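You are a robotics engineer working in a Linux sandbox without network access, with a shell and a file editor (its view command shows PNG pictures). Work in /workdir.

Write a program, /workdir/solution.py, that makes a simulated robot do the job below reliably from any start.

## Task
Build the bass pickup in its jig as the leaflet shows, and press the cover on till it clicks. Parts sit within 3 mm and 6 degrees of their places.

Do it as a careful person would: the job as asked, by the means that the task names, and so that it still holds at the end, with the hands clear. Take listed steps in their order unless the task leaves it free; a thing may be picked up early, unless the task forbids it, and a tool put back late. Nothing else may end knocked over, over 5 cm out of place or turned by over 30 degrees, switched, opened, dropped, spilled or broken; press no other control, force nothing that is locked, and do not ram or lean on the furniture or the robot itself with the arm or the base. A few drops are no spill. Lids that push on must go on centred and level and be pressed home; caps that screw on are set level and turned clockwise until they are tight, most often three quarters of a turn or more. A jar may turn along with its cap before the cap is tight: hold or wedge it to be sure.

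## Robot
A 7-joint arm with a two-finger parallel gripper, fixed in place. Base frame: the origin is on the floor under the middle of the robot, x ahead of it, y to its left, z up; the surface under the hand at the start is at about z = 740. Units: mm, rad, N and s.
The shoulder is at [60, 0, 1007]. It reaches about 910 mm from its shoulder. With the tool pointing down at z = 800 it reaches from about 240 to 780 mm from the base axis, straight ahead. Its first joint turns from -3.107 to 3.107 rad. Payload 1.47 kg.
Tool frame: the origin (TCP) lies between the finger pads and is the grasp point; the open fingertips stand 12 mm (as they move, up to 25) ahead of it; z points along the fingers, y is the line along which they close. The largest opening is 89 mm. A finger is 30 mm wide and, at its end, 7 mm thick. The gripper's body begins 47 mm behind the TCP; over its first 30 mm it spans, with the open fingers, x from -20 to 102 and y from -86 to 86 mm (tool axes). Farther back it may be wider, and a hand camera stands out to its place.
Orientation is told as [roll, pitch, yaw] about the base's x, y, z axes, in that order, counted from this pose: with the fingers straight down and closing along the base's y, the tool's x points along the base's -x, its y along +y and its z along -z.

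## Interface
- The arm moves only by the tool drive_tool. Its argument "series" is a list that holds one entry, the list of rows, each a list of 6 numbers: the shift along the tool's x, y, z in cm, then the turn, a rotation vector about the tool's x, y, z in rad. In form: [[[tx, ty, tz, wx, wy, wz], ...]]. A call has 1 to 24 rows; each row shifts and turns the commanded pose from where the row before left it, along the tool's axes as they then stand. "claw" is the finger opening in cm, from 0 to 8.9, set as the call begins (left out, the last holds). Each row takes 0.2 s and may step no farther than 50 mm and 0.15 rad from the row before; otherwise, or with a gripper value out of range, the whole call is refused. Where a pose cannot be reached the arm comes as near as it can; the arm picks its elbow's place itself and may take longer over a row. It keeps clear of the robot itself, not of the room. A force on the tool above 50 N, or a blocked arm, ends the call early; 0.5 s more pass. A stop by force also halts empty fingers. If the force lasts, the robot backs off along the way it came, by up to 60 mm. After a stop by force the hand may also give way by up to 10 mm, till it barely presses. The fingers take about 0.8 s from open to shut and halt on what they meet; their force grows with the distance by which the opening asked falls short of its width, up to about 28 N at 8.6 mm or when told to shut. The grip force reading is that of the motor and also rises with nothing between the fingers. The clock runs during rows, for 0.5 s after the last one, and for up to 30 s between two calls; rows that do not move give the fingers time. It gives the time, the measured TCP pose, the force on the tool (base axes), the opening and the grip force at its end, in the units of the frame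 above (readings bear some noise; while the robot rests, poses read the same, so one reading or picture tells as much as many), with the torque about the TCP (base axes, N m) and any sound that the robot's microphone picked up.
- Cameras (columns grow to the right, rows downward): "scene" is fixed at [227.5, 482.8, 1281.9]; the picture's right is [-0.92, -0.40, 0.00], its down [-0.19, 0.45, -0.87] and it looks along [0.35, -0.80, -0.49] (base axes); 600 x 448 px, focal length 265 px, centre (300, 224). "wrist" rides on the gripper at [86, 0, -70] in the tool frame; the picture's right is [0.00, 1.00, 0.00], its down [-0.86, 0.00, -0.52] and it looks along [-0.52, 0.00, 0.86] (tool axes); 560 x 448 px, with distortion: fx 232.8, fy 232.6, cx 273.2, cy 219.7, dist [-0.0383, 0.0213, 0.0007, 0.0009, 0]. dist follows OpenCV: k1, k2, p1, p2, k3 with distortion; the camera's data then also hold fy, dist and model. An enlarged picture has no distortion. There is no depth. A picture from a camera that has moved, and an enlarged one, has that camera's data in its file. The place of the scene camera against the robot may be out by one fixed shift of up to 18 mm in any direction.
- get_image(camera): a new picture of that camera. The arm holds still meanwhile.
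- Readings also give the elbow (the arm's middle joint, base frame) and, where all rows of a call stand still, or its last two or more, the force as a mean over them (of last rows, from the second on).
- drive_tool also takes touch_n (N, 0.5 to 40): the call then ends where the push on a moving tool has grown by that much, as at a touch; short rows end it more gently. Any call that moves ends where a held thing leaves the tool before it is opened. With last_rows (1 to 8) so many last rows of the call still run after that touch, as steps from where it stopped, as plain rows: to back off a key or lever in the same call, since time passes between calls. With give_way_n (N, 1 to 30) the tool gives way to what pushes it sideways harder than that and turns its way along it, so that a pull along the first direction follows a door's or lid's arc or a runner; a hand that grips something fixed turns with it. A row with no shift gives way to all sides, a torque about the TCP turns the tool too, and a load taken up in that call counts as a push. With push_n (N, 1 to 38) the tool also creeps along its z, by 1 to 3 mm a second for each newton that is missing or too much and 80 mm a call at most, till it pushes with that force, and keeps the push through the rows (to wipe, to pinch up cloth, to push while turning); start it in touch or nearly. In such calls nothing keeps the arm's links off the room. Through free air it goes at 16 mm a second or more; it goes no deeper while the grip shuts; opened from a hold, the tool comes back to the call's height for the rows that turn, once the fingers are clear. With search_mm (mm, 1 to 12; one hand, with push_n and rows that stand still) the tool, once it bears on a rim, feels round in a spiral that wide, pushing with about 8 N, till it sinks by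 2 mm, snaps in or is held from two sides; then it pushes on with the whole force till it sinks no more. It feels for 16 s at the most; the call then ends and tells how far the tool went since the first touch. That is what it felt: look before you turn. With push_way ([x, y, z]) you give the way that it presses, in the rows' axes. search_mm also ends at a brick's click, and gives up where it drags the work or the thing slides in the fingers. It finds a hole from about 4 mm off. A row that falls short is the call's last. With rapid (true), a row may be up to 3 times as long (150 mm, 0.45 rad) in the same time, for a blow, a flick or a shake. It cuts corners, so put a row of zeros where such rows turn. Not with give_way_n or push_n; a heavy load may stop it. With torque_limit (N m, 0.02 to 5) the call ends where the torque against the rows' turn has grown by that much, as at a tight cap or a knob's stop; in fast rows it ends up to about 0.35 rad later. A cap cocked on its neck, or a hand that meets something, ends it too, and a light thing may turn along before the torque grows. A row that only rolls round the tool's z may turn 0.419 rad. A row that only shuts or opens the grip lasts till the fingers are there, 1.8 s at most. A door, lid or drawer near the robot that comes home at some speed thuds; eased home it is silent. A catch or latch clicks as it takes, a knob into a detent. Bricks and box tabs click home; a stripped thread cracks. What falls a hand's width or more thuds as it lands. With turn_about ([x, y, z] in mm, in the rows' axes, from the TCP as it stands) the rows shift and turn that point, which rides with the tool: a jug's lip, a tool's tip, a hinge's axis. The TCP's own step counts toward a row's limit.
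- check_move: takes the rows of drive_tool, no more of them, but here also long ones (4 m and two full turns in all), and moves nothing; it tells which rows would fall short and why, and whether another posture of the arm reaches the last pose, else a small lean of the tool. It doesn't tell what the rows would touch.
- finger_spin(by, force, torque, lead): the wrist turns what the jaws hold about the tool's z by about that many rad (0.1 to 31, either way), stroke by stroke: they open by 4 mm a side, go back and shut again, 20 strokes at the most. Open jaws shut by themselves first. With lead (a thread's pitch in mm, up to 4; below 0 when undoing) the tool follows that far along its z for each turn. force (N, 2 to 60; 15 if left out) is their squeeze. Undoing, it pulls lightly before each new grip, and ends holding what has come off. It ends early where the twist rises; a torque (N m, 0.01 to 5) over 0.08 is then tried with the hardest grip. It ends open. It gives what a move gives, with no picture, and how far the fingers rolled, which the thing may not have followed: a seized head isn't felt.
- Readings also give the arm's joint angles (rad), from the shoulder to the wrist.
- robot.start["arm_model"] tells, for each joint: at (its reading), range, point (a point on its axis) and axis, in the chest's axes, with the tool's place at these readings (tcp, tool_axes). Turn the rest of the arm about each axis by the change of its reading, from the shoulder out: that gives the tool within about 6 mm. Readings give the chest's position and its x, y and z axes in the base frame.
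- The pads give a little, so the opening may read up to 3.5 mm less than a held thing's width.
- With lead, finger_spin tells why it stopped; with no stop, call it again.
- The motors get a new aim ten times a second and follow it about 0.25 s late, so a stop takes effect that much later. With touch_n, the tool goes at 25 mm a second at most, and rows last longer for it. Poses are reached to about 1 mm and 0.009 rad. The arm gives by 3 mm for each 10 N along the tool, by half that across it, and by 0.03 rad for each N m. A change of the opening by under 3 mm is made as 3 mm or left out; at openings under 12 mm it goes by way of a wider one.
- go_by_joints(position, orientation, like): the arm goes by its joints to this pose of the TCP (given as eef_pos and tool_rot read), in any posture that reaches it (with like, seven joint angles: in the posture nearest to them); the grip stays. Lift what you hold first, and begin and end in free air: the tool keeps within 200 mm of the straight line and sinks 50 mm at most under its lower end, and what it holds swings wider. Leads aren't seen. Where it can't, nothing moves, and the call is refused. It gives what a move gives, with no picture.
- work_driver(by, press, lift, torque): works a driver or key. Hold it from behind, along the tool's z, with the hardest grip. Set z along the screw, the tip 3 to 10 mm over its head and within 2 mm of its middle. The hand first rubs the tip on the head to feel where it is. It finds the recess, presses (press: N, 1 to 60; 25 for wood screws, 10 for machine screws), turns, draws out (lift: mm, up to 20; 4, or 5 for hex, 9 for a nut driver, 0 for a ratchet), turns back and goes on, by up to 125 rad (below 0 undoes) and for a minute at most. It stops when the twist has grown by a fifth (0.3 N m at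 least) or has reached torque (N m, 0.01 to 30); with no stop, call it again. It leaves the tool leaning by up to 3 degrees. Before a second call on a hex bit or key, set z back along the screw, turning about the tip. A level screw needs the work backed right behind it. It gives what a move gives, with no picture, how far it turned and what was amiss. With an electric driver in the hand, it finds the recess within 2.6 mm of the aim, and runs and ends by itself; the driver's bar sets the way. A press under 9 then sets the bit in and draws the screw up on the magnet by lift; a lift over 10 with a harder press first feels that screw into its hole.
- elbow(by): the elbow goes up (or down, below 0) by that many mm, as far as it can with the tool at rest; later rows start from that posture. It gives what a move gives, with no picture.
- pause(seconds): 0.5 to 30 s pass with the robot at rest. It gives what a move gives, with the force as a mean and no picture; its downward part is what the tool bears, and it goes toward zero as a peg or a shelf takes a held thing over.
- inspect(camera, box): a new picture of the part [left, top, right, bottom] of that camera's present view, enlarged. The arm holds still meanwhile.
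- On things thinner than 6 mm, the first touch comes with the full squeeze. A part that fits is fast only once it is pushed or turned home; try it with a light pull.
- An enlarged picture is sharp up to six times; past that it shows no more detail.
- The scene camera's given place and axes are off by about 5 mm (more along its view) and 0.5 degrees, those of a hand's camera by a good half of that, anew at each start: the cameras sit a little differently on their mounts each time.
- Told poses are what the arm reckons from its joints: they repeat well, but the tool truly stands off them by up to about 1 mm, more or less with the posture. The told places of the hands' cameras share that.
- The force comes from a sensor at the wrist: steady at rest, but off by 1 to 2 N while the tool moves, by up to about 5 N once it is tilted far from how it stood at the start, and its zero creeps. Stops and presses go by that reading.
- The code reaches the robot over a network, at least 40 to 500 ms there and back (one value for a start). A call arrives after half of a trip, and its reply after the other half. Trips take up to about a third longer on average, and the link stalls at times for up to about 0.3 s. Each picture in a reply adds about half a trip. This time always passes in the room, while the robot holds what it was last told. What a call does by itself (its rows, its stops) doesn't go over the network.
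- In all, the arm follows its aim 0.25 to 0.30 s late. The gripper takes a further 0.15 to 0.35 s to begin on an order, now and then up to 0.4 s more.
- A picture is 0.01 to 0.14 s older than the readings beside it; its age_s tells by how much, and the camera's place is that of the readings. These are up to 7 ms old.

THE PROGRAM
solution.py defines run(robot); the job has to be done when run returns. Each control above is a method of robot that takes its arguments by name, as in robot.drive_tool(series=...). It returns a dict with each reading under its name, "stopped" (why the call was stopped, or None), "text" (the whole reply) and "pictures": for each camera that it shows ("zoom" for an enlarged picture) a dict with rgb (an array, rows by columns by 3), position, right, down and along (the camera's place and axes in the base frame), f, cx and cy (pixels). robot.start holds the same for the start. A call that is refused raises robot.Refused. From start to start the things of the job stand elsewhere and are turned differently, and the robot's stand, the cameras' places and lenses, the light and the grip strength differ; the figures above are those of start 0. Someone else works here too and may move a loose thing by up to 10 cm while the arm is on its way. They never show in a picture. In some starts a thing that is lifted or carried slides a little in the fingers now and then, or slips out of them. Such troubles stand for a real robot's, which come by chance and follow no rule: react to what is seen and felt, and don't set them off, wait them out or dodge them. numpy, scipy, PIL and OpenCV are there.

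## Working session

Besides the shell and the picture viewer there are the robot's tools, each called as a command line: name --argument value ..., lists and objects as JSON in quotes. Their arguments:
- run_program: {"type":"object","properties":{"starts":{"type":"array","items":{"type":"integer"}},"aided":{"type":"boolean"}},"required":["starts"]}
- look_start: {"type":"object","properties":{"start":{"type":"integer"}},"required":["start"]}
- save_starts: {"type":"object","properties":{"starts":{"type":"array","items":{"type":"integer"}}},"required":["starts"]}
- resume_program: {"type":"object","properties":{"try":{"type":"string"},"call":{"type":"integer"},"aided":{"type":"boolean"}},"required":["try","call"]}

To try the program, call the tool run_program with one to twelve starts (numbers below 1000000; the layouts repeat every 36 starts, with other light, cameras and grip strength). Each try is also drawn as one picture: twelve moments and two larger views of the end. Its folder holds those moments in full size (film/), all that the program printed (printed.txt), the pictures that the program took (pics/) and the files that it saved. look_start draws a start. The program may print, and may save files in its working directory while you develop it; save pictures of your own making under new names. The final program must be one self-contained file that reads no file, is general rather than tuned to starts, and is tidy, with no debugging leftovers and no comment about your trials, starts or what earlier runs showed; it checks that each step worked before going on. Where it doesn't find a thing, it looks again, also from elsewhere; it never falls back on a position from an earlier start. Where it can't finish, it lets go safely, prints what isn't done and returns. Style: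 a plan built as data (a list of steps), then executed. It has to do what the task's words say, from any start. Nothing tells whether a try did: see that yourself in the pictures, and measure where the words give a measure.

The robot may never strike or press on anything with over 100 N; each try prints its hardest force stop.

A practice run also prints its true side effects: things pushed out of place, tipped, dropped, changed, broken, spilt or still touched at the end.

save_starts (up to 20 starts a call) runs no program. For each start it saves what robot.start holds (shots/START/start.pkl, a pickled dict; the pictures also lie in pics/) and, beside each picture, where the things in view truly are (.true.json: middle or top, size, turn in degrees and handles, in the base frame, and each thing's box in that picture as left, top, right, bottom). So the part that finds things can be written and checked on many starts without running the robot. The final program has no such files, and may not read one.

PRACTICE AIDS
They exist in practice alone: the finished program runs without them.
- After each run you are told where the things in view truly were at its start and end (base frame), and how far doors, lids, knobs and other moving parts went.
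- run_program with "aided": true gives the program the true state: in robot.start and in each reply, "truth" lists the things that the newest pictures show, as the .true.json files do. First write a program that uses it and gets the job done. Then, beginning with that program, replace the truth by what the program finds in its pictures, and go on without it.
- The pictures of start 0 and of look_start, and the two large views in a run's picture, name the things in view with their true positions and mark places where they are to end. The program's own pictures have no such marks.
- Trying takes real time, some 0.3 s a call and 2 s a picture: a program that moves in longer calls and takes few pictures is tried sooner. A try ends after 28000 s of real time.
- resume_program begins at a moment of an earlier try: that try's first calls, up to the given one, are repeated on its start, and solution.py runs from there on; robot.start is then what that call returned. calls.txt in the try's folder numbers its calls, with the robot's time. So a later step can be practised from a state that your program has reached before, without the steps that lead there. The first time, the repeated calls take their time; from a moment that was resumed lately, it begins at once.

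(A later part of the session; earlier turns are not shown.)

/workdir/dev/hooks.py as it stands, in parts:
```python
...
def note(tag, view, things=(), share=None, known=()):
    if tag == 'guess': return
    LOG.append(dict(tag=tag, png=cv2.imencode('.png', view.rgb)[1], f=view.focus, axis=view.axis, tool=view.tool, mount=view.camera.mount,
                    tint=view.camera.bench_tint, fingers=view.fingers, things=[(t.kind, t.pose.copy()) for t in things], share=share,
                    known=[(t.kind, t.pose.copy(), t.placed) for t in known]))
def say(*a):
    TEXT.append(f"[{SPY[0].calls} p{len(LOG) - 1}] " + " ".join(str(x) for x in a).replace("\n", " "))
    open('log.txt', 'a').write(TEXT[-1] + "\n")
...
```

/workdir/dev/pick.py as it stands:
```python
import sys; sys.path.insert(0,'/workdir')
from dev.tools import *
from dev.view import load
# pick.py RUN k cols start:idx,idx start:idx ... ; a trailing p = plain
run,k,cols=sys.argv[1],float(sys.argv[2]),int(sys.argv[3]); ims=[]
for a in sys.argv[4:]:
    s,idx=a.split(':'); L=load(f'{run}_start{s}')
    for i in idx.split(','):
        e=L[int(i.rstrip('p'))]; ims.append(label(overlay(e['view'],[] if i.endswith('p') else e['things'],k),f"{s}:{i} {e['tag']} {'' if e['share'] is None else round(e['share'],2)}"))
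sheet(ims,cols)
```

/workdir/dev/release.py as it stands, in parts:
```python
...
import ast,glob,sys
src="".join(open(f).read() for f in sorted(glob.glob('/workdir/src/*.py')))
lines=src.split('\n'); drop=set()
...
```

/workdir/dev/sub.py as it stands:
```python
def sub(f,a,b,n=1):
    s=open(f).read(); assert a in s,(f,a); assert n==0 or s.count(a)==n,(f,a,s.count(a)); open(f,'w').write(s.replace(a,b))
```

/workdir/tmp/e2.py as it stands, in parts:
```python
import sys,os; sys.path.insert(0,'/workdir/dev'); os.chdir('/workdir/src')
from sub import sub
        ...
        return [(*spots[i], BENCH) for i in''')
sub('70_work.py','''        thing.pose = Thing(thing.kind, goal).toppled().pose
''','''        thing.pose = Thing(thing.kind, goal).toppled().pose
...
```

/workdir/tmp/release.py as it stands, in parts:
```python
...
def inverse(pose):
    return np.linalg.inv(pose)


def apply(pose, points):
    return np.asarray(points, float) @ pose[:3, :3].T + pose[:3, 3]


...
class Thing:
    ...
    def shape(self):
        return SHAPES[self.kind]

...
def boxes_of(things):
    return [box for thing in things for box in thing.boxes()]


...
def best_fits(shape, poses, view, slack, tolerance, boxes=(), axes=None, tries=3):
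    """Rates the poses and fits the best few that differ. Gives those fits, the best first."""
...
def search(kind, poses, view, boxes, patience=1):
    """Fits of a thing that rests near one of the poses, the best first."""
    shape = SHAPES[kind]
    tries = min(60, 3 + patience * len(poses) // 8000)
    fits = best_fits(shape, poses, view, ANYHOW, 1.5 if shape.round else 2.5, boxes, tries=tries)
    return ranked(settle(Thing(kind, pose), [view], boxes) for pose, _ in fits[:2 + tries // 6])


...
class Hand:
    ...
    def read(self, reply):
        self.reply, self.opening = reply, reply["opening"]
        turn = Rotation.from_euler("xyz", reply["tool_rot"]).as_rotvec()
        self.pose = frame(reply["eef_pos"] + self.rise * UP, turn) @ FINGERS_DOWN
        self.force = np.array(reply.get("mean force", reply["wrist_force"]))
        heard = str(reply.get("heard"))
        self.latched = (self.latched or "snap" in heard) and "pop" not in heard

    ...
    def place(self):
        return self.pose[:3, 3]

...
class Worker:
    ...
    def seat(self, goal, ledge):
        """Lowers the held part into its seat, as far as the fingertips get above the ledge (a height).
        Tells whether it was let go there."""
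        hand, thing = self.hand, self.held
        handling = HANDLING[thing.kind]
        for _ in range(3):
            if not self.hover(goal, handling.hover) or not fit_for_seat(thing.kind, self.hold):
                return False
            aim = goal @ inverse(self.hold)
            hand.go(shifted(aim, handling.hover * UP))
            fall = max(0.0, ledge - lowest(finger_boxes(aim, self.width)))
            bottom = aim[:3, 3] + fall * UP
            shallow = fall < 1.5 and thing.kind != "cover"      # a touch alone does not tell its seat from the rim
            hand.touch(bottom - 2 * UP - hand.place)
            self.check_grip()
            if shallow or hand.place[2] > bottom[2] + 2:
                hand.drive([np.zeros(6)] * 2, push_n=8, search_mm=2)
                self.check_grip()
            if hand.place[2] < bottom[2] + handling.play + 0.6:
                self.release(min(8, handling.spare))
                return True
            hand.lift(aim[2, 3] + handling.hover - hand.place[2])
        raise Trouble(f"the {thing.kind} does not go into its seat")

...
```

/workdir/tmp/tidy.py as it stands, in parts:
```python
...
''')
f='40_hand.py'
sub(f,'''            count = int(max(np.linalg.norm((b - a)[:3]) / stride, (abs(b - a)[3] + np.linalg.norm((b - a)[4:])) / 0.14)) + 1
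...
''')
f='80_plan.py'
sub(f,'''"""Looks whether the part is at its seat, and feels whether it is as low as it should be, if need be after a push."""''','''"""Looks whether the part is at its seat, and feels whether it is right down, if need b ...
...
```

View /workdir/tmp/a.png

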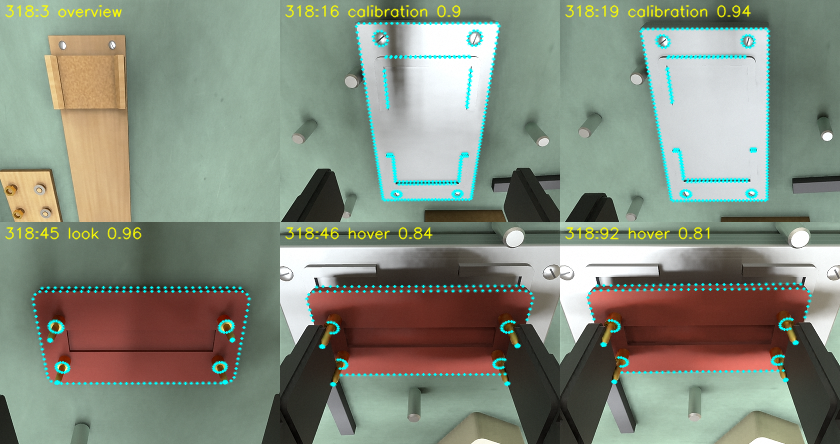

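```bash
cd /workdir; cat > tmp/s1.py <<'EOF'
import glob,re,numpy as np,sys
np.set_printoptions(precision=1,suppress=True,linewidth=200)
for d in sorted(glob.glob('runs/03[2-9]_start*')):
    try: L=open(d+'/log.txt').read().splitlines()
    except: continue
    vec=lambda l:[float(x) for g in re.findall(r'\[([-\d\. ]+)\]',l) for x in g.split()]
    H=[vec(l) for l in L if 'hover pole' in l]
    m=np.median([h for h in H if len(h)==6],0)
    out=[]; kind=None
    for l in L:
        if '] hover' in l: kind=l.split()[3]
        if '] touch' in l:
            v=vec(l); fall=float(re.search(r'fall ([\d.]+)',l)[1])
            if kind!='cover' and v[2]-fall>1.5: out.append(f'{kind}{v[2]-fall:.0f}')
        if '] search' in l and out and kind!='cover' and out[-1][-1]!=')': out[-1]+='(%.1f,%.1f,%.1f)'%tuple(vec(l)[:3])
    print(d[-3:],m,' '.join(out))
EOF
python3 tmp/s1.py
```

```text
300 [ 0.3 -0.1 -0.1  2.3  9.9 -0.1] 
301 [ 0.1  0.1 -0.2  0.4 14.4  0.1] 
302 [ 0.  -0.1 -0.1  1.4 10.1 -0.1] coil11(0.8,1.5,-0.1) coil3(0.6,-0.7,6.8)
303 [ 0.2  0.1 -0.2 -6.  14.1  0. ] plate4(0.1,0.4,0.2)
304 [0.2 0.  0.  0.5 9.1 0. ] magnet2(-0.1,-0.6,-0.2)
305 [-0.1 -0.1  0.1 -1.6 11.2 -0.2] plate3(0.1,0.1,0.3)
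306 [ 0.2  0.  -0.1 -5.5 10.4  0. ] pole12(-0.1,-1.4,7.1) pole12(-0.7,-1.4,7.0)
307 [ 0.1 -0.1 -0.2  1.8  6.9  0. ] plate4(0.2,0.7,0.6)
308 [ 0.2  0.2  0.1 -3.  11.7  0. ] 
309 [ 0.4  0.1 -0.3 -4.5 11.1 -0.1] plate4(-0.4,0.3,0.6)
310 [ 0.1  0.1 -0.2 -2.7 16.4  0. ] 
311 [ 0.3  0.2 -0.3 -2.5 12.7  0.1] plate4(-4.0,4.7,3.5) plate4(0.2,-0.9,0.4) pole14(1.3,-2.0,6.5)
312 [ 0.1  0.2 -0.2  1.8  9.7  0.1] 
313 [ 0.   0.2 -0.3 -8.3 10.8  0. ] magnet2(-1.3,-1.0,-0.3)
314 [ 0.3  0.1 -0.3 -5.1  9.7  0. ] 
315 [ 0.4  0.  -0.3  5.2  7.3  0.2] pole13(2.0,0.2,5.4)
316 [ 0.2  0.3 -0.2  2.3 12.8  0.1] plate4(0.3,-0.6,0.5)
317 [ 0.   0.1 -0.1 -0.2 10.1 -0.1] plate3(0.4,0.3,0.0)
318 [ 0.1 -0.4 -0.5  6.1 16.9 -0.3] plate5(-0.9,1.2,2.4) plate5(-7.0,0.9,4.2) plate5(-4.7,-1.2,4.6) plate4(-1.2,0.3,0.8) coil5(-1.2,1.1,7.8)
319 [ 0.2 -0.2  0.  -6.1  6.5 -0.1] plate2(0.4,-0.0,-0.7)
320 [ 0.2  0.1  0.   0.4 12.6 -0.1] 
321 [ 0.3 -0.1 -0.3  1.9  6.2 -0.1] 
322 [ 0.2  0.1 -0.3  0.6 13.3  0. ] 
323 [ 0.2 -0.2 -0.4  5.5 12.4 -0.1] 
```

```bash
cd /workdir; sed -n '113,130p' runs/033_start318/calls.txt | cut -c1-330; grep -E "^(11[2-9]|12[0-9]) " runs/033_start318/joints.txt | cut -c1-190; grep -n "search" runs/032_start311/log.txt | head -3
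```

```text
113 304.2 s drive_tool
114 306.3 s drive_tool
115 323.6 s drive_tool
116 324.7 s drive_tool
117 325.9 s drive_tool
118 327.0 s drive_tool
119 327.2 s inspect
120 328.5 s drive_tool
121 330.7 s drive_tool
122 337.6 s drive_tool
123 338.7 s drive_tool
124 339.8 s drive_tool
125 341.4 s drive_tool
126 341.6 s inspect
127 342.8 s drive_tool
128 344.8 s drive_tool
129 352.4 s drive_tool
130 353.5 s drive_tool
113 drive_tool [547.0, -151.2, 793.5] [-0.007, -0.005, 3.138] [-0.562, 0.403, 0.269, 2.068, -0.154, 0.696, -0.192] 81.9 [0.6, -0.1, 0.0]
114 drive_tool [548.2, -151.9, 786.7] [-0.007, -0.005, 3.138] [-0.557, 0.421, 0.262, 2.066, -0.161, 0.681, -0.187] 81.9 [0.2, 0.3, 0.2]
115 drive_tool [547.1, -150.0, 783.7] [0.033, 0.009, -3.107] [-0.52, 0.41, 0.234, 2.098, -0.204, 0.635, -0.178] 82.9 [1.8, -0.9, 7.9]
116 drive_tool [544.1, -147.4, 788.2] [0.045, 0.002, -3.079] [-0.513, 0.391, 0.234, 2.108, -0.218, 0.646, -0.187] 82.9 [0.4, 0.0, -0.3]
117 drive_tool [544.6, -148.3, 793.3] [0.045, 0.002, -3.079] [-0.517, 0.382, 0.236, 2.105, -0.213, 0.658, -0.192] 82.9 [0.2, 0.3, -0.4]
118 drive_tool [548.7, -150.5, 793.9] [-0.007, -0.012, -3.136] [-0.539, 0.407, 0.25, 2.056, -0.147, 0.707, -0.202] 82.9 [0.4, 0.3, -0.5]
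120 drive_tool [547.5, -151.8, 792.3] [-0.001, 0.0, -3.128] [-0.543, 0.403, 0.25, 2.073, -0.15, 0.682, -0.211] 82.9 [0.5, 0.3, -0.3]
121 drive_tool [547.1, -151.5, 786.2] [0.0, 0.0, -3.128] [-0.539, 0.415, 0.243, 2.077, -0.157, 0.667, -0.206] 82.4 [0.1, 0.4, 1.0]
122 drive_tool [540.9, -150.4, 785.2] [0.002, 0.002, -3.108] [-0.541, 0.398, 0.243, 2.107, -0.155, 0.651, -0.227] 82.4 [2.6, -2.7, 6.9]
123 drive_tool [537.8, -147.7, 787.9] [-0.005, -0.002, -3.103] [-0.545, 0.386, 0.248, 2.115, -0.145, 0.66, -0.237] 82.4 [0.5, 0.2, -0.6]
124 drive_tool [538.3, -148.6, 793.4] [-0.005, -0.002, -3.103] [-0.546, 0.375, 0.25, 2.112, -0.14, 0.674, -0.243] 82.4 [0.6, 0.2, -0.5]
125 drive_tool [547.2, -150.7, 792.6] [0.0, -0.009, -3.129] [-0.529, 0.403, 0.237, 2.07, -0.148, 0.693, -0.206] 82.4 [0.7, 0.2, -0.4]
127 drive_tool [548.5, -151.5, 793.1] [-0.006, 0.005, -3.121] [-0.539, 0.401, 0.244, 2.073, -0.14, 0.679, -0.227] 82.4 [0.3, 0.0, -0.5]
128 drive_tool [548.3, -151.6, 786.2] [-0.006, 0.005, -3.121] [-0.536, 0.415, 0.239, 2.077, -0.147, 0.663, -0.222] 82.4 [0.6, 0.2, -0.1]
129 drive_tool [543.0, -152.5, 785.5] [0.002, 0.016, 3.135] [-0.529, 0.398, 0.227, 2.108, -0.141, 0.635, -0.201] 82.4 [-0.6, -2.2, 7.5]
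17:[85 p31] search [-4.   4.7  3.5] [-1.4 -0.4  7.5] 
20:[92 p32] search [ 0.2 -0.9  0.4] [ 0.7 -1.9  7.2] 
29:[114 p35] search [-1.  -1.9  0.1] [-0.6 -1.8  7.2] 
```

```bash
cd /workdir; grep -h -m1 "hover plate" runs/03[23]_start*/log.txt | cut -c1-100; python3 dev/pick.py 033 1.2 2 318:46,92,46p,92p
```

```text
[72 p28] hover plate 0.75 slid [ 0.4 -0.2 -0.2] [-3.5  0.3  2.3]
[114 p47] hover plate 0.85 slid [-0.1 -0.1 -0.8] [-1.2 -3.6 -1.1]
[72 p28] hover plate 0.79 slid [ 0.1 -0.1  0.3] [-2.   3.8  3.1]
[60 p22] hover plate 0.79 slid [ 0.2  0.2 -0.3] [-3.4  3.6 -0.4]
[104 p44] hover plate 0.86 slid [ 0.3 -0.1 -0.4] [-1.3 -1.5  1.2]
[60 p22] hover plate 0.88 slid [ 0.2 -0.  -0.4] [1.3 1.  1.8]
[64 p22] hover plate 0.89 slid [-0.   0.1  0.1] [-2.7  0.9  0.6]
[66 p25] hover plate 0.86 slid [ 0.1 -0.2 -0.2] [ 1.3 -3.9  4.5]
[74 p29] hover plate 0.86 slid [ 0.   0.1 -0.2] [ 0.3 -1.   4.4]
[66 p25] hover plate 0.85 slid [ 0.5  0.2 -0.4] [-4.5  3.3  2.6]
[60 p22] hover plate 0.88 slid [ 0.6  0.1 -0.5] [-2.1 -3.9  0.5]
[82 p31] hover plate 0.83 slid [ 0.6  0.4 -0.1] [-0.1 -0.9  2.7]
[60 p22] hover plate 0.8 slid [-0.1  0.1  0.1] [1.5 4.8 0.5]
[86 p34] hover plate 0.77 slid [-0.1  0.3 -0.3] [-2.2 -0.9  0.5]
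[66 p25] hover plate 0.82 slid [ 0.3  0.1 -0.4] [-1.8  1.5  1.9]
[66 p25] hover plate 0.83 slid [-0.1 -0.1 -0.3] [ 0.   2.5 -0.2]
[66 p25] hover plate 0.87 slid [-0.1  0.1 -0.6] [-1.7 -0.7  1. ]
[66 p25] hover plate 0.77 slid [ 0.   0.  -0.1] [ 0.6 -0.7 -0. ]
[112 p46] hover plate 0.84 slid [-0.2 -0.5 -2.6] [-8.9  4.8  1.1]
[99 p40] hover plate 0.72 slid [ 0.1 -0.1  0. ] [-0.6 -0.9 -0.4]
[63 p22] hover plate 0.9 slid [ 0.  -0.1  0.1] [-2.6 -1.5  2. ]
[67 p25] hover plate 0.71 slid [-0.2 -0.   0.1] [-0.3  3.2 -1.7]
[73 p28] hover plate 0.82 slid [ 0.2  0.1 -0.6] [-2.8  3.6  0.5]
[59 p22] hover plate 0.78 slid [ 0.7 -0.4  0. ] [-6.8 -1.1  1.6]
```

View /workdir/tmp/a.png

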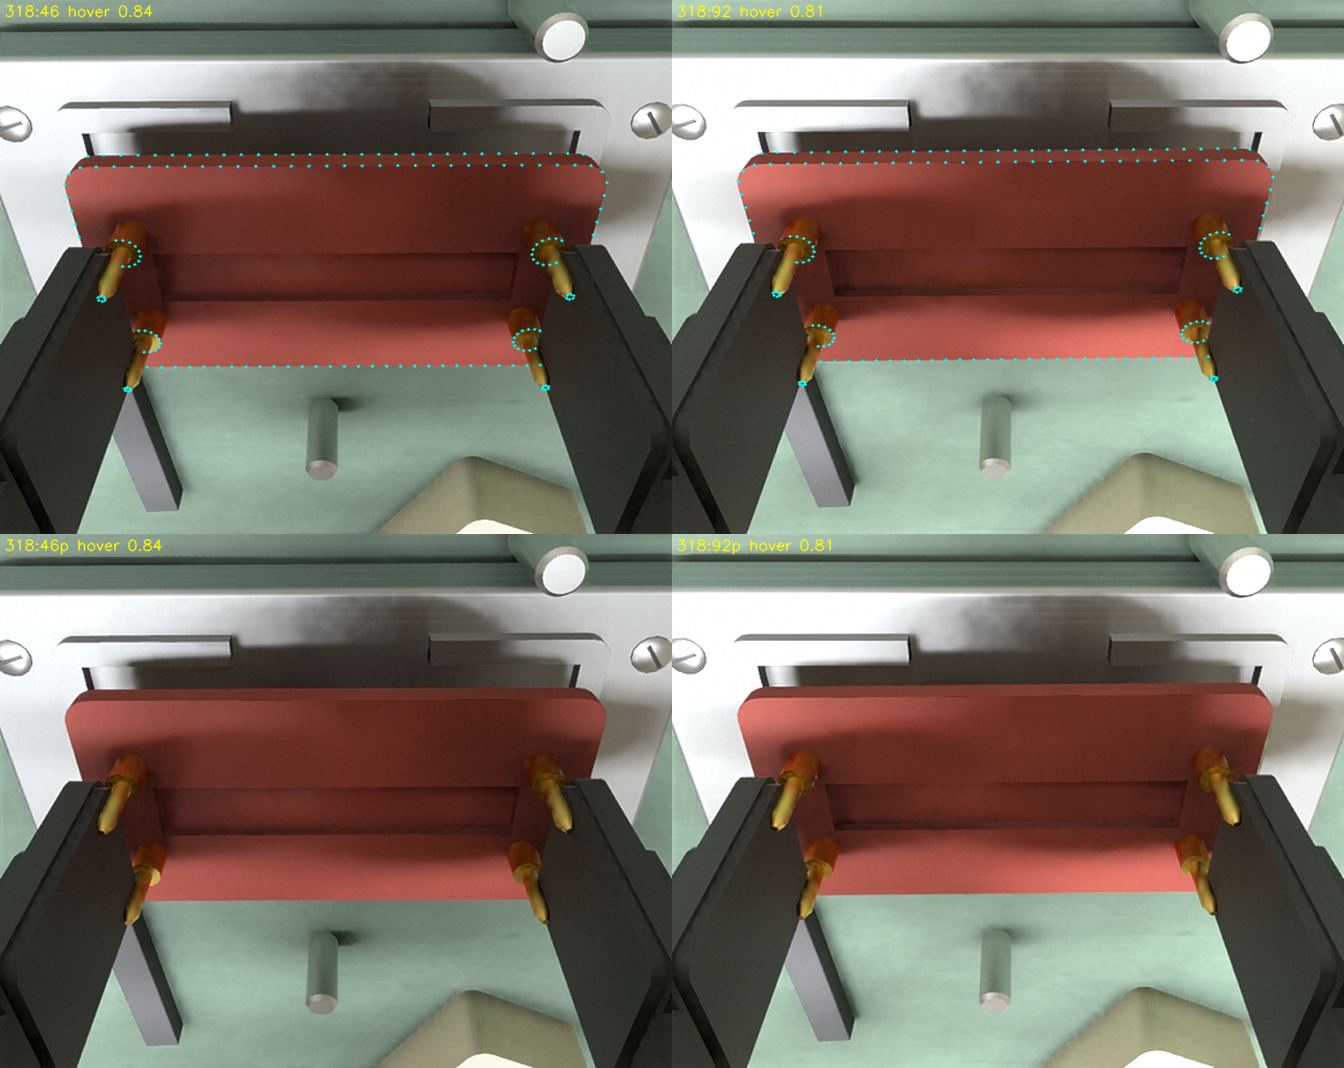

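```bash
cd /workdir; cat > tmp/e3.py <<'EOF'
import sys,os; sys.path.insert(0,'/workdir/dev'); os.chdir('/workdir/src')
from sub import sub
sub('70_work.py','''            if shallow or hand.place[2] > bottom[2] + 2:
''','''            touched = hand.place[2]
            if shallow or touched > bottom[2] + 2:
''')
sub('70_work.py','''            if hand.place[2] < bottom[2] + handling.play + 0.6:
''','''            dropped_in = touched - hand.place[2] > 2.5
            if hand.place[2] < bottom[2] + handling.play + (1.6 if dropped_in else 0.6):
''')
EOF
python3 tmp/e3.py; cp -r src old/src_j; python3 dev/release.py solution.py; awk 'length>120' solution.py; grep -n -i -E "\b(say|note|start [0-9]|trial|debug|todo|earlier|tried)\b" solution.py; grep -n -E "open\(|pickle|import " solution.py; python3 -m pyflakes solution.py 2>&1 | head; sed -n '/^class Worker/,/^# -.* the plan/p' solution.py
```

```text
unused {'_', '__init__', '__post_init__', 'run'} lines 1602 long []
24:    """Something did not go as planned; the step may be tried again."""
953:    def trial(change):
958:        places = apply(trial(change), spots)
963:    jig.pose = trial(result.x)
6:import itertools
7:from contextlib import contextmanager, suppress
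8:from dataclasses import dataclass, field
10:import cv2
11:import numpy as np
12:from scipy import ndimage
13:from scipy.optimize import least_squares
14:from scipy.spatial import KDTree
15:from scipy.spatial.transform import Rotation
python3.13: No module named pyflakes
class Worker:
    """Takes parts, carries them and sets them down."""

    def __init__(self, robot):
        self.hand = Hand(robot)
        self.bench = Bench(self.hand)
        self.held = None        # the thing in the fingers ...
        self.hold = None        # ... its pose in the tool frame ...
        self.width = None       # ... and its width between the pads
        self.failed = []        # tool poses of grasps that came to nothing

    @contextmanager
    def trying(self, grasp):
        """Remembers the grasp as one to avoid, unless all goes well."""
        self.failed.append(grasp.tool)
        yield
        self.failed.pop()

    def check_grip(self, leeway=2.5):
        kind = self.held.kind
        if self.hand.opening < 2:
            self.held = None
            raise Trouble(f"the {kind} is not in the fingers")
        if abs(self.hand.opening - self.width + 0.5) > leeway:
            raise Trouble(f"the {kind} sits wrongly in the fingers")

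    def fetch(self, thing, keep=()):
        """Moves away what hinders, checks from close by where the thing is, and takes it."""
        hand, bench = self.hand, self.bench
        grasp, in_way = choose_grasp(bench, thing, keep, self.failed)
        for looks in range(6):
            with self.trying(grasp):
                hand.travel(shifted(grasp.tool, 45 * UP), claw=grasp.opening / 10, within=8)
            self.look_at(thing)
            grasp, in_way = choose_grasp(bench, thing, keep, self.failed)
            if in_way:
                self.fetch(in_way[0], (*keep, thing))
                self.park()
            elif looks or np.linalg.norm(turn_of(inverse(hand.pose) @ grasp.tool)) < 0.4:
                with self.trying(grasp):
                    self.take(thing, grasp)
                return grasp
        raise Trouble(f"the {thing.kind} is hemmed in")

    def look_at(self, thing):
        """Corrects the thing's pose by a close look: from where the hand is, and from other sides if in doubt."""
        boxes = boxes_of(self.bench.others(thing))
        for side in (None, *SIDES):
            view = self.hand.look(thing.skin(), 14) if side is None else self.bench.look_down(thing.skin(), side, 14)
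            pose, share = locate(thing, view, boxes)
            share = share and max(share, agreement(Thing(thing.kind, pose), [view], boxes))
            if share > LIKELY - 0.1 * thing.shape.round:
                thing.pose = pose
                return
            if share < 0.35:
                break
        raise Trouble(f"the {thing.kind} is not where it was")

    def take(self, thing, grasp):
        hand, place = self.hand, grasp.tool[:3, 3]
        hand.go(shifted(grasp.tool, 45 * UP), shifted(grasp.tool, -20 * grasp.way), claw=grasp.opening / 10)
        for _ in range(2):
            hand.touch(place + 4 * grasp.to_floor * grasp.way - hand.place)
            if (short := (place - hand.place) @ grasp.way) < 1.2:
                break
        if short > max(2, min(grasp.bite - 4, 4)):
            raise Trouble(f"the fingers do not get down beside the {thing.kind}")
        hand.grip(0)
        self.held, self.hold, self.width = thing, squeezed(thing, hand.pose), grasp.width
        self.check_grip(max(2.5, 0.12 * grasp.width))       # a wide thing squares itself only once it is lifted
        hand.shift(-25 * grasp.way)
        self.check_grip()

    def clear_height(self, aim):
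        """How high the TCP has to pass on its way to the aim. What is carried low cannot fall far."""
        top = max(BENCH + SHAPES["pole"].size[2], corners(boxes_of(self.bench.others(self.held)))[:, 2].max())
        hangs = []
        for tool in (self.hand.pose, aim):
            load = Thing(self.held.kind, tool @ self.hold)
            hangs.append(tool[2, 3] - lowest(body_boxes(tool) + finger_boxes(tool, self.width) + load.boxes()))
        if aim[:3, 2] @ self.hand.pose[:3, 2] < 0.85 or tilt(aim) > 0.5:
            hangs.append(np.linalg.norm(apply(self.hold, self.held.shape.skin), axis=1).max())
        return top + max(hangs) + 14

    def carry(self, goal):
        aim = goal @ inverse(self.hold)
        self.hand.cross(aim, self.clear_height(aim), stride=25)
        self.check_grip()

    def hover(self, goal, height):
        """Carries the held thing to that height over the goal and sees how it sits in the fingers."""
        hand, thing = self.hand, self.held
        self.carry(shifted(goal, height * UP))
        thing.pose = hand.pose @ self.hold
        view = hand.look(thing.skin(), 12)
        slack = (3, 0.3, 0.7, 0.01, 0.03, 0.01)
        pose, share = fit(thing.shape, thing.pose, [view], slack, 1.5, axes=hand.pose)
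        if share < PLAIN:
            pads = hand.pose @ frame((0, 0, 20))
            slid = variations(thing.pose, pads, x=span(12, 1.2), z=span(7, 1), ry=span(0.36, 0.04))
            fits = best_fits(thing.shape, slid, view, slack, 1.0, view.fingers, hand.pose)
            pose, share = plainer((pose, share), fits[0])
        if share > 0.5:
            thing.pose, self.hold = pose, inverse(hand.pose) @ pose
        return share > 0.5

    def release(self, spare):
        hand = self.hand
        self.held.pose, self.held = hand.pose @ self.hold, None
        hand.grip(hand.opening + spare)
        if tilt(hand.pose) > 0.6:
            hand.shift(-20 * hand.pose[:3, 2])
        hand.lift(45)

    def park(self):
        """Sets the held thing down on a free spot."""
        hand, bench, thing = self.hand, self.bench, self.held
        self.hover(choose_parking(bench, thing, self.hold, self.width), 30)
        goal = choose_parking(bench, thing, self.hold, self.width)
        aim = goal @ inverse(self.hold)
        self.carry(shifted(goal, 25 * UP))
        hand.touch(aim[:3, 3] - 5 * UP - hand.place, 2.0)
        if hand.place[2] > aim[2, 3] + 1.5:
            hand.touch(aim[:3, 3] - 5 * UP - hand.place)
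        self.check_grip()
        if hand.place[2] > aim[2, 3] + 7:
            bench.clutter = np.vstack([bench.clutter, apply(goal, thing.shape.skin)])
            raise Trouble(f"something lies where the {thing.kind} was to be put down")
        self.release(10)
        thing.pose = Thing(thing.kind, goal).toppled().pose
        bench.parkings.append(thing.centre)

    def seat(self, goal, ledge):
        """Lowers the held part into its seat, as far as the fingertips get above the ledge (a height).
        Tells whether it was let go there."""
        hand, thing = self.hand, self.held
        handling = HANDLING[thing.kind]
        for _ in range(3):
            if not self.hover(goal, handling.hover) or not fit_for_seat(thing.kind, self.hold):
                return False
            aim = goal @ inverse(self.hold)
            hand.go(shifted(aim, handling.hover * UP))
            fall = max(0.0, ledge - lowest(finger_boxes(aim, self.width)))
            bottom = aim[:3, 3] + fall * UP
            shallow = fall < 1.5 and thing.kind != "cover"      # a touch alone does not tell its seat from the rim
            hand.touch(bottom - 2 * UP - hand.place)
            self.check_grip()
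            touched = hand.place[2]
            if shallow or touched > bottom[2] + 2:
                hand.drive([np.zeros(6)] * 2, push_n=8, search_mm=2)
                self.check_grip()
            dropped_in = touched - hand.place[2] > 2.5
            if hand.place[2] < bottom[2] + handling.play + (1.6 if dropped_in else 0.6):
                self.release(min(8, handling.spare))
                return True
            hand.lift(aim[2, 3] + handling.hover - hand.place[2])
        raise Trouble(f"the {thing.kind} does not go into its seat")

    def recover(self):
        """Puts down what is still held and backs off."""
        hand = self.hand
        self.bench.sound, self.bench.upset = False, True
        if self.held:
            try:
                self.check_grip()
                self.park()
            except Trouble:
                self.lower()
        hand.lift(TRAVEL - hand.place[2])

    def lower(self):
        """Sets the held thing down right where it is."""
        if self.held:
            self.hand.touch((BENCH - self.hand.place[2]) * UP)
            self.release(10)


# ---------------------------------------------------------------- the plan
```

```bash
cd /workdir; sed -i 's/\btrial(/adopt(/g' src/50_calibration.py; python3 dev/release.py solution.py; cat > tmp/lint.py <<'EOF'
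import ast
t=ast.parse(open('/workdir/solution.py').read())
A=lambda c:{n.attr for n in ast.walk(t) if isinstance(n,ast.Attribute) and isinstance(n.ctx,c)}
print('attrs never read',A(ast.Store)-A(ast.Load))
fields={s.target.id for c in ast.walk(t) if isinstance(c,ast.ClassDef) for s in c.body if isinstance(s,ast.AnnAssign)}
print('fields never read',fields-A(ast.Load))
meth={s.name for c in ast.walk(t) if isinstance(c,ast.ClassDef) for s in c.body if isinstance(s,ast.FunctionDef)}
print('methods never used',meth-A(ast.Load))
for f in ast.walk(t):
    if isinstance(f,ast.FunctionDef):
        N=lambda c:{n.id for n in ast.walk(f) if isinstance(n,ast.Name) and isinstance(n.ctx,c)}
        u=(N(ast.Store)|{a.arg for a in f.args.args})-N(ast.Load)-{'_','self'}
        if u: print(f.name,u)
EOF
python3 tmp/lint.py; sed -n '/^def calibrate/,/^def feel_height/p' solution.py;  sed -n '/^class Fit/,$p' solution.py
```

```text
unused {'run', '__init__', '_', '__post_init__'} lines 1602 long []
attrs never read {'force'}
fields never read set()
methods never used {'__post_init__', '__init__'}
is_done {'misses'}
def calibrate(hand, jig):
    """Looks at the jig from several sides to find out how the camera sits on the gripper."""
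    spots = np.array([(x, y, JIG_FLOOR) for x, y in grid((-60, 60), (-35, 35))])
    sights = []
    for yaw, back, side, height in ((0.5, 0, 0, 75), (1.0, 0, 0, 75), (1.5, 0, 0, 75),
                                    (0.5, 50, 40, 170), (0.5, -30, -50, 120)):
        hand.travel(tool_pose(jig.centre + height * UP, yaw * np.pi) @ frame((back, side, 0)))
        view = hand.look(jig.skin(), 15)
        guesses = variations(jig.pose, jig.pose, x=span(18, 2), y=span(18, 2), z=span(15, 3), rz=span(0.09, 0.03))
        pose, share = best_fits(jig.shape, guesses, view, ANYHOW, 2.0)[0]
        if share > 0.7:
            sights.append((view, view.project(apply(pose, spots))))
    if len(sights) < 4:
        raise Trouble("the jig is not plain enough to set the camera by")

    def adopt(change):
        hand.camera.mount = hand.told_mount @ frame(change[:3], change[3:6] / 200)
        return jig.pose @ frame((*change[6:8], 0), (0, 0, change[8] / 60))

    def misses(change):
        places = apply(adopt(change), spots)
        return np.concatenate([0.02 * change[:6], *((view.project(places) - pixels).ravel() / view.scale(jig.centre)
                                                    for view, pixels in sights)])

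    result = least_squares(misses, np.zeros(9), loss="soft_l1", f_scale=0.3)
    jig.pose = adopt(result.x)


def feel_height(hand, jig):
class Fit:
    """A part goes into its seat."""
    name: str
    kind: str
    seat: tuple             # from the middle of the plate's underside
    ledge: float = 0.0      # where the fingertips come to rest if the part has to drop the last bit

    def goal(self, bench):
        return bench.jig.pose @ frame(JIG_FLOOR * UP + self.seat)

    def do(self, worker):
        bench = worker.bench
        if not bench.sound or not bench.loose(self.kind):
            if bench.jig and self.is_done(worker):
                return
            bench.survey(self.kind)
        if not bench.loose(self.kind):
            raise Trouble(f"no {self.kind} is to be seen")
        goal = self.goal(bench)
        thing = easiest(bench, bench.loose(self.kind), worker.failed)
        for _ in range(5):
            if not (worker.fetch(thing).direct and worker.seat(goal, goal[2, 3] - self.seat[2] + self.ledge)):
                worker.park()
            elif self.is_done(worker):
                bench.things.remove(thing)
                return
        raise Trouble(f"the {self.kind} cannot be got into its seat")

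    def is_done(self, worker):
        """Looks whether the part is at its seat, and feels whether it is right down, if need be after a push."""
        hand, bench = worker.hand, worker.bench
        goal, shape, handling = self.goal(bench), SHAPES[self.kind], HANDLING[self.kind]
        above = tool_pose(apply(goal, (0, 0, shape.size[2] + 60)), heading(goal))
        hand.travel(above, claw=4.0 if shape.round else 8.0, within=8)
        view = hand.look(apply(goal, shape.skin), 14)
        guesses = variations(goal, goal, x=span(1, 1), y=span(1, 1), z=np.arange(0, 12, 1.0))
        pose, share = best_fits(shape, guesses, view, (0.5, 0.5, 3, *[0.005 if shape.round else 0.05] * 3), 0.8,
                                boxes_of(thing for thing in bench.things if thing.placed))[0]
        misses = apply(inverse(goal) @ pose, shape.skin) - shape.skin
        if share < LIKELY - 0.1:
            return False
        for along in handling.touches:
            spot = apply(goal, (along, 0, shape.size[2])), heading(goal), handling.opening
            if not any(-2 < hand.feel(*spot, push) < handling.play for push in (0, 7, 0)):
                return False
        bench.things.append(Thing(self.kind, goal, placed=True))
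        return True


@dataclass
class Click:
    """The cover is pressed on until it clicks."""
    name: str

    def do(self, worker):
        cover = next(thing for thing in worker.bench.things if thing.placed and thing.kind == "cover")
        for along, force in ((0, 24), (0, 34), (25, 34), (-25, 34)):
            top = apply(cover.pose, (along, 0, cover.shape.size[2]))
            worker.hand.feel(top, heading(cover.pose), HANDLING["cover"].opening, force)
            if worker.hand.latched:
                return
        raise Trouble("the cover does not click")


def easiest(bench, things, failed):
    """The thing that takes the least to get at, unless one has fallen onto the jig."""
    things = [thing for thing in things if bench.on_jig(thing)] or things
    efforts = dict.fromkeys(things, np.inf)
    for thing in things if len(things) > 1 else ():
        with suppress(Trouble):
            grasp, in_way = choose_grasp(bench, thing, failed=failed)
            efforts[thing] = grasp.cost + 4 * len(in_way)
        if efforts[thing] < 1:
            break
    return min(things, key=efforts.get)


PLAN = [
    Fit("plate into the jig", "plate", (0, 0, 0)),
    Fit("magnet into the plate's recess", "magnet", (0, 0, RECESS_FLOOR), PLATE_TOP),
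    Fit("far coil onto its pins", "coil", (0, -ROW, COLLAR_TOP)),
    Fit("near coil onto its pins", "coil", (0, ROW, COLLAR_TOP), COIL_TOP),
    *(Fit(f"pole {number} into the {coil} coil", "pole", (x, y, PLATE_TOP), COIL_TOP)
      for coil, y in (("far", -ROW), ("near", ROW)) for number, x in enumerate(HOLES, 1)),
    Fit("cover over the coils", "cover", (0, 0, PLATE_TOP)),
    Click("press the cover till it clicks"),
]
TRIES = 8


def carry_out(step, worker):
    for _ in range(TRIES):
        try:
            step.do(worker)
            return True
        except Trouble as trouble:
            print(f"{step.name}: {trouble}")
            with suppress(Trouble):
                worker.recover()
    return False


def run(robot):
    worker = Worker(robot)
    left = list(PLAN)
    while left and carry_out(left[0], worker):
        left.pop(0)
    with suppress(Trouble):
        worker.hand.lift(100)
    print("Not done: " + "; ".join(step.name for step in left) if left else "The pickup is built.")
```

```bash
cd /workdir; cat > tmp/e4.py <<'EOF'
import sys,os; sys.path.insert(0,'/workdir/dev'); os.chdir('/workdir/src')
from sub import sub
sub('40_hand.py','''        self.force = np.array(reply.get("mean force", reply["wrist_force"]))
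''','')
sub('80_plan.py','''        pose, share = best_fits(shape, guesses, view, (0.5, 0.5, 3, *[0.005 if shape.round else 0.05] * 3), 0.8,
                                boxes_of(thing for thing in bench.things if thing.placed))[0]
        note("placed", view, [Thing(self.kind, pose)], share)
        misses = apply(inverse(goal) @ pose, shape.skin) - shape.skin
        say("placed", self.kind, round(share, 2), misses.mean(0), np.abs(misses).max(0))
''','''        slack = (0.5, 0.5, 3, *[0.005 if shape.round else 0.05] * 3)
        _, share = best_fits(shape, guesses, view, slack, 0.8, boxes_of(t for t in bench.things if t.placed))[0]
        note("placed", view, [Thing(self.kind, _)], share)
        say("placed", self.kind, round(share, 2), (inverse(goal) @ _)[:3, 3])
''')
open('/workdir/dev/hooks.py','a').write('Hand.force = property(lambda self: np.array(self.reply.get("mean force", self.reply["wrist_force"])))\n')
EOF
python3 tmp/e4.py; dev/build.sh; python3 dev/release.py solution.py; python3 tmp/lint.py; awk 'length>120' solution.py; rm -rf old/src_j; cp -r src old/src_j; cp solution.py old/release_j.py
```

```text
1668 solution.py
unused {'__post_init__', '__init__', 'run', '_'} lines 1600 long []
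attrs never read set()
fields never read set()
methods never used {'__init__', '__post_init__'}
```

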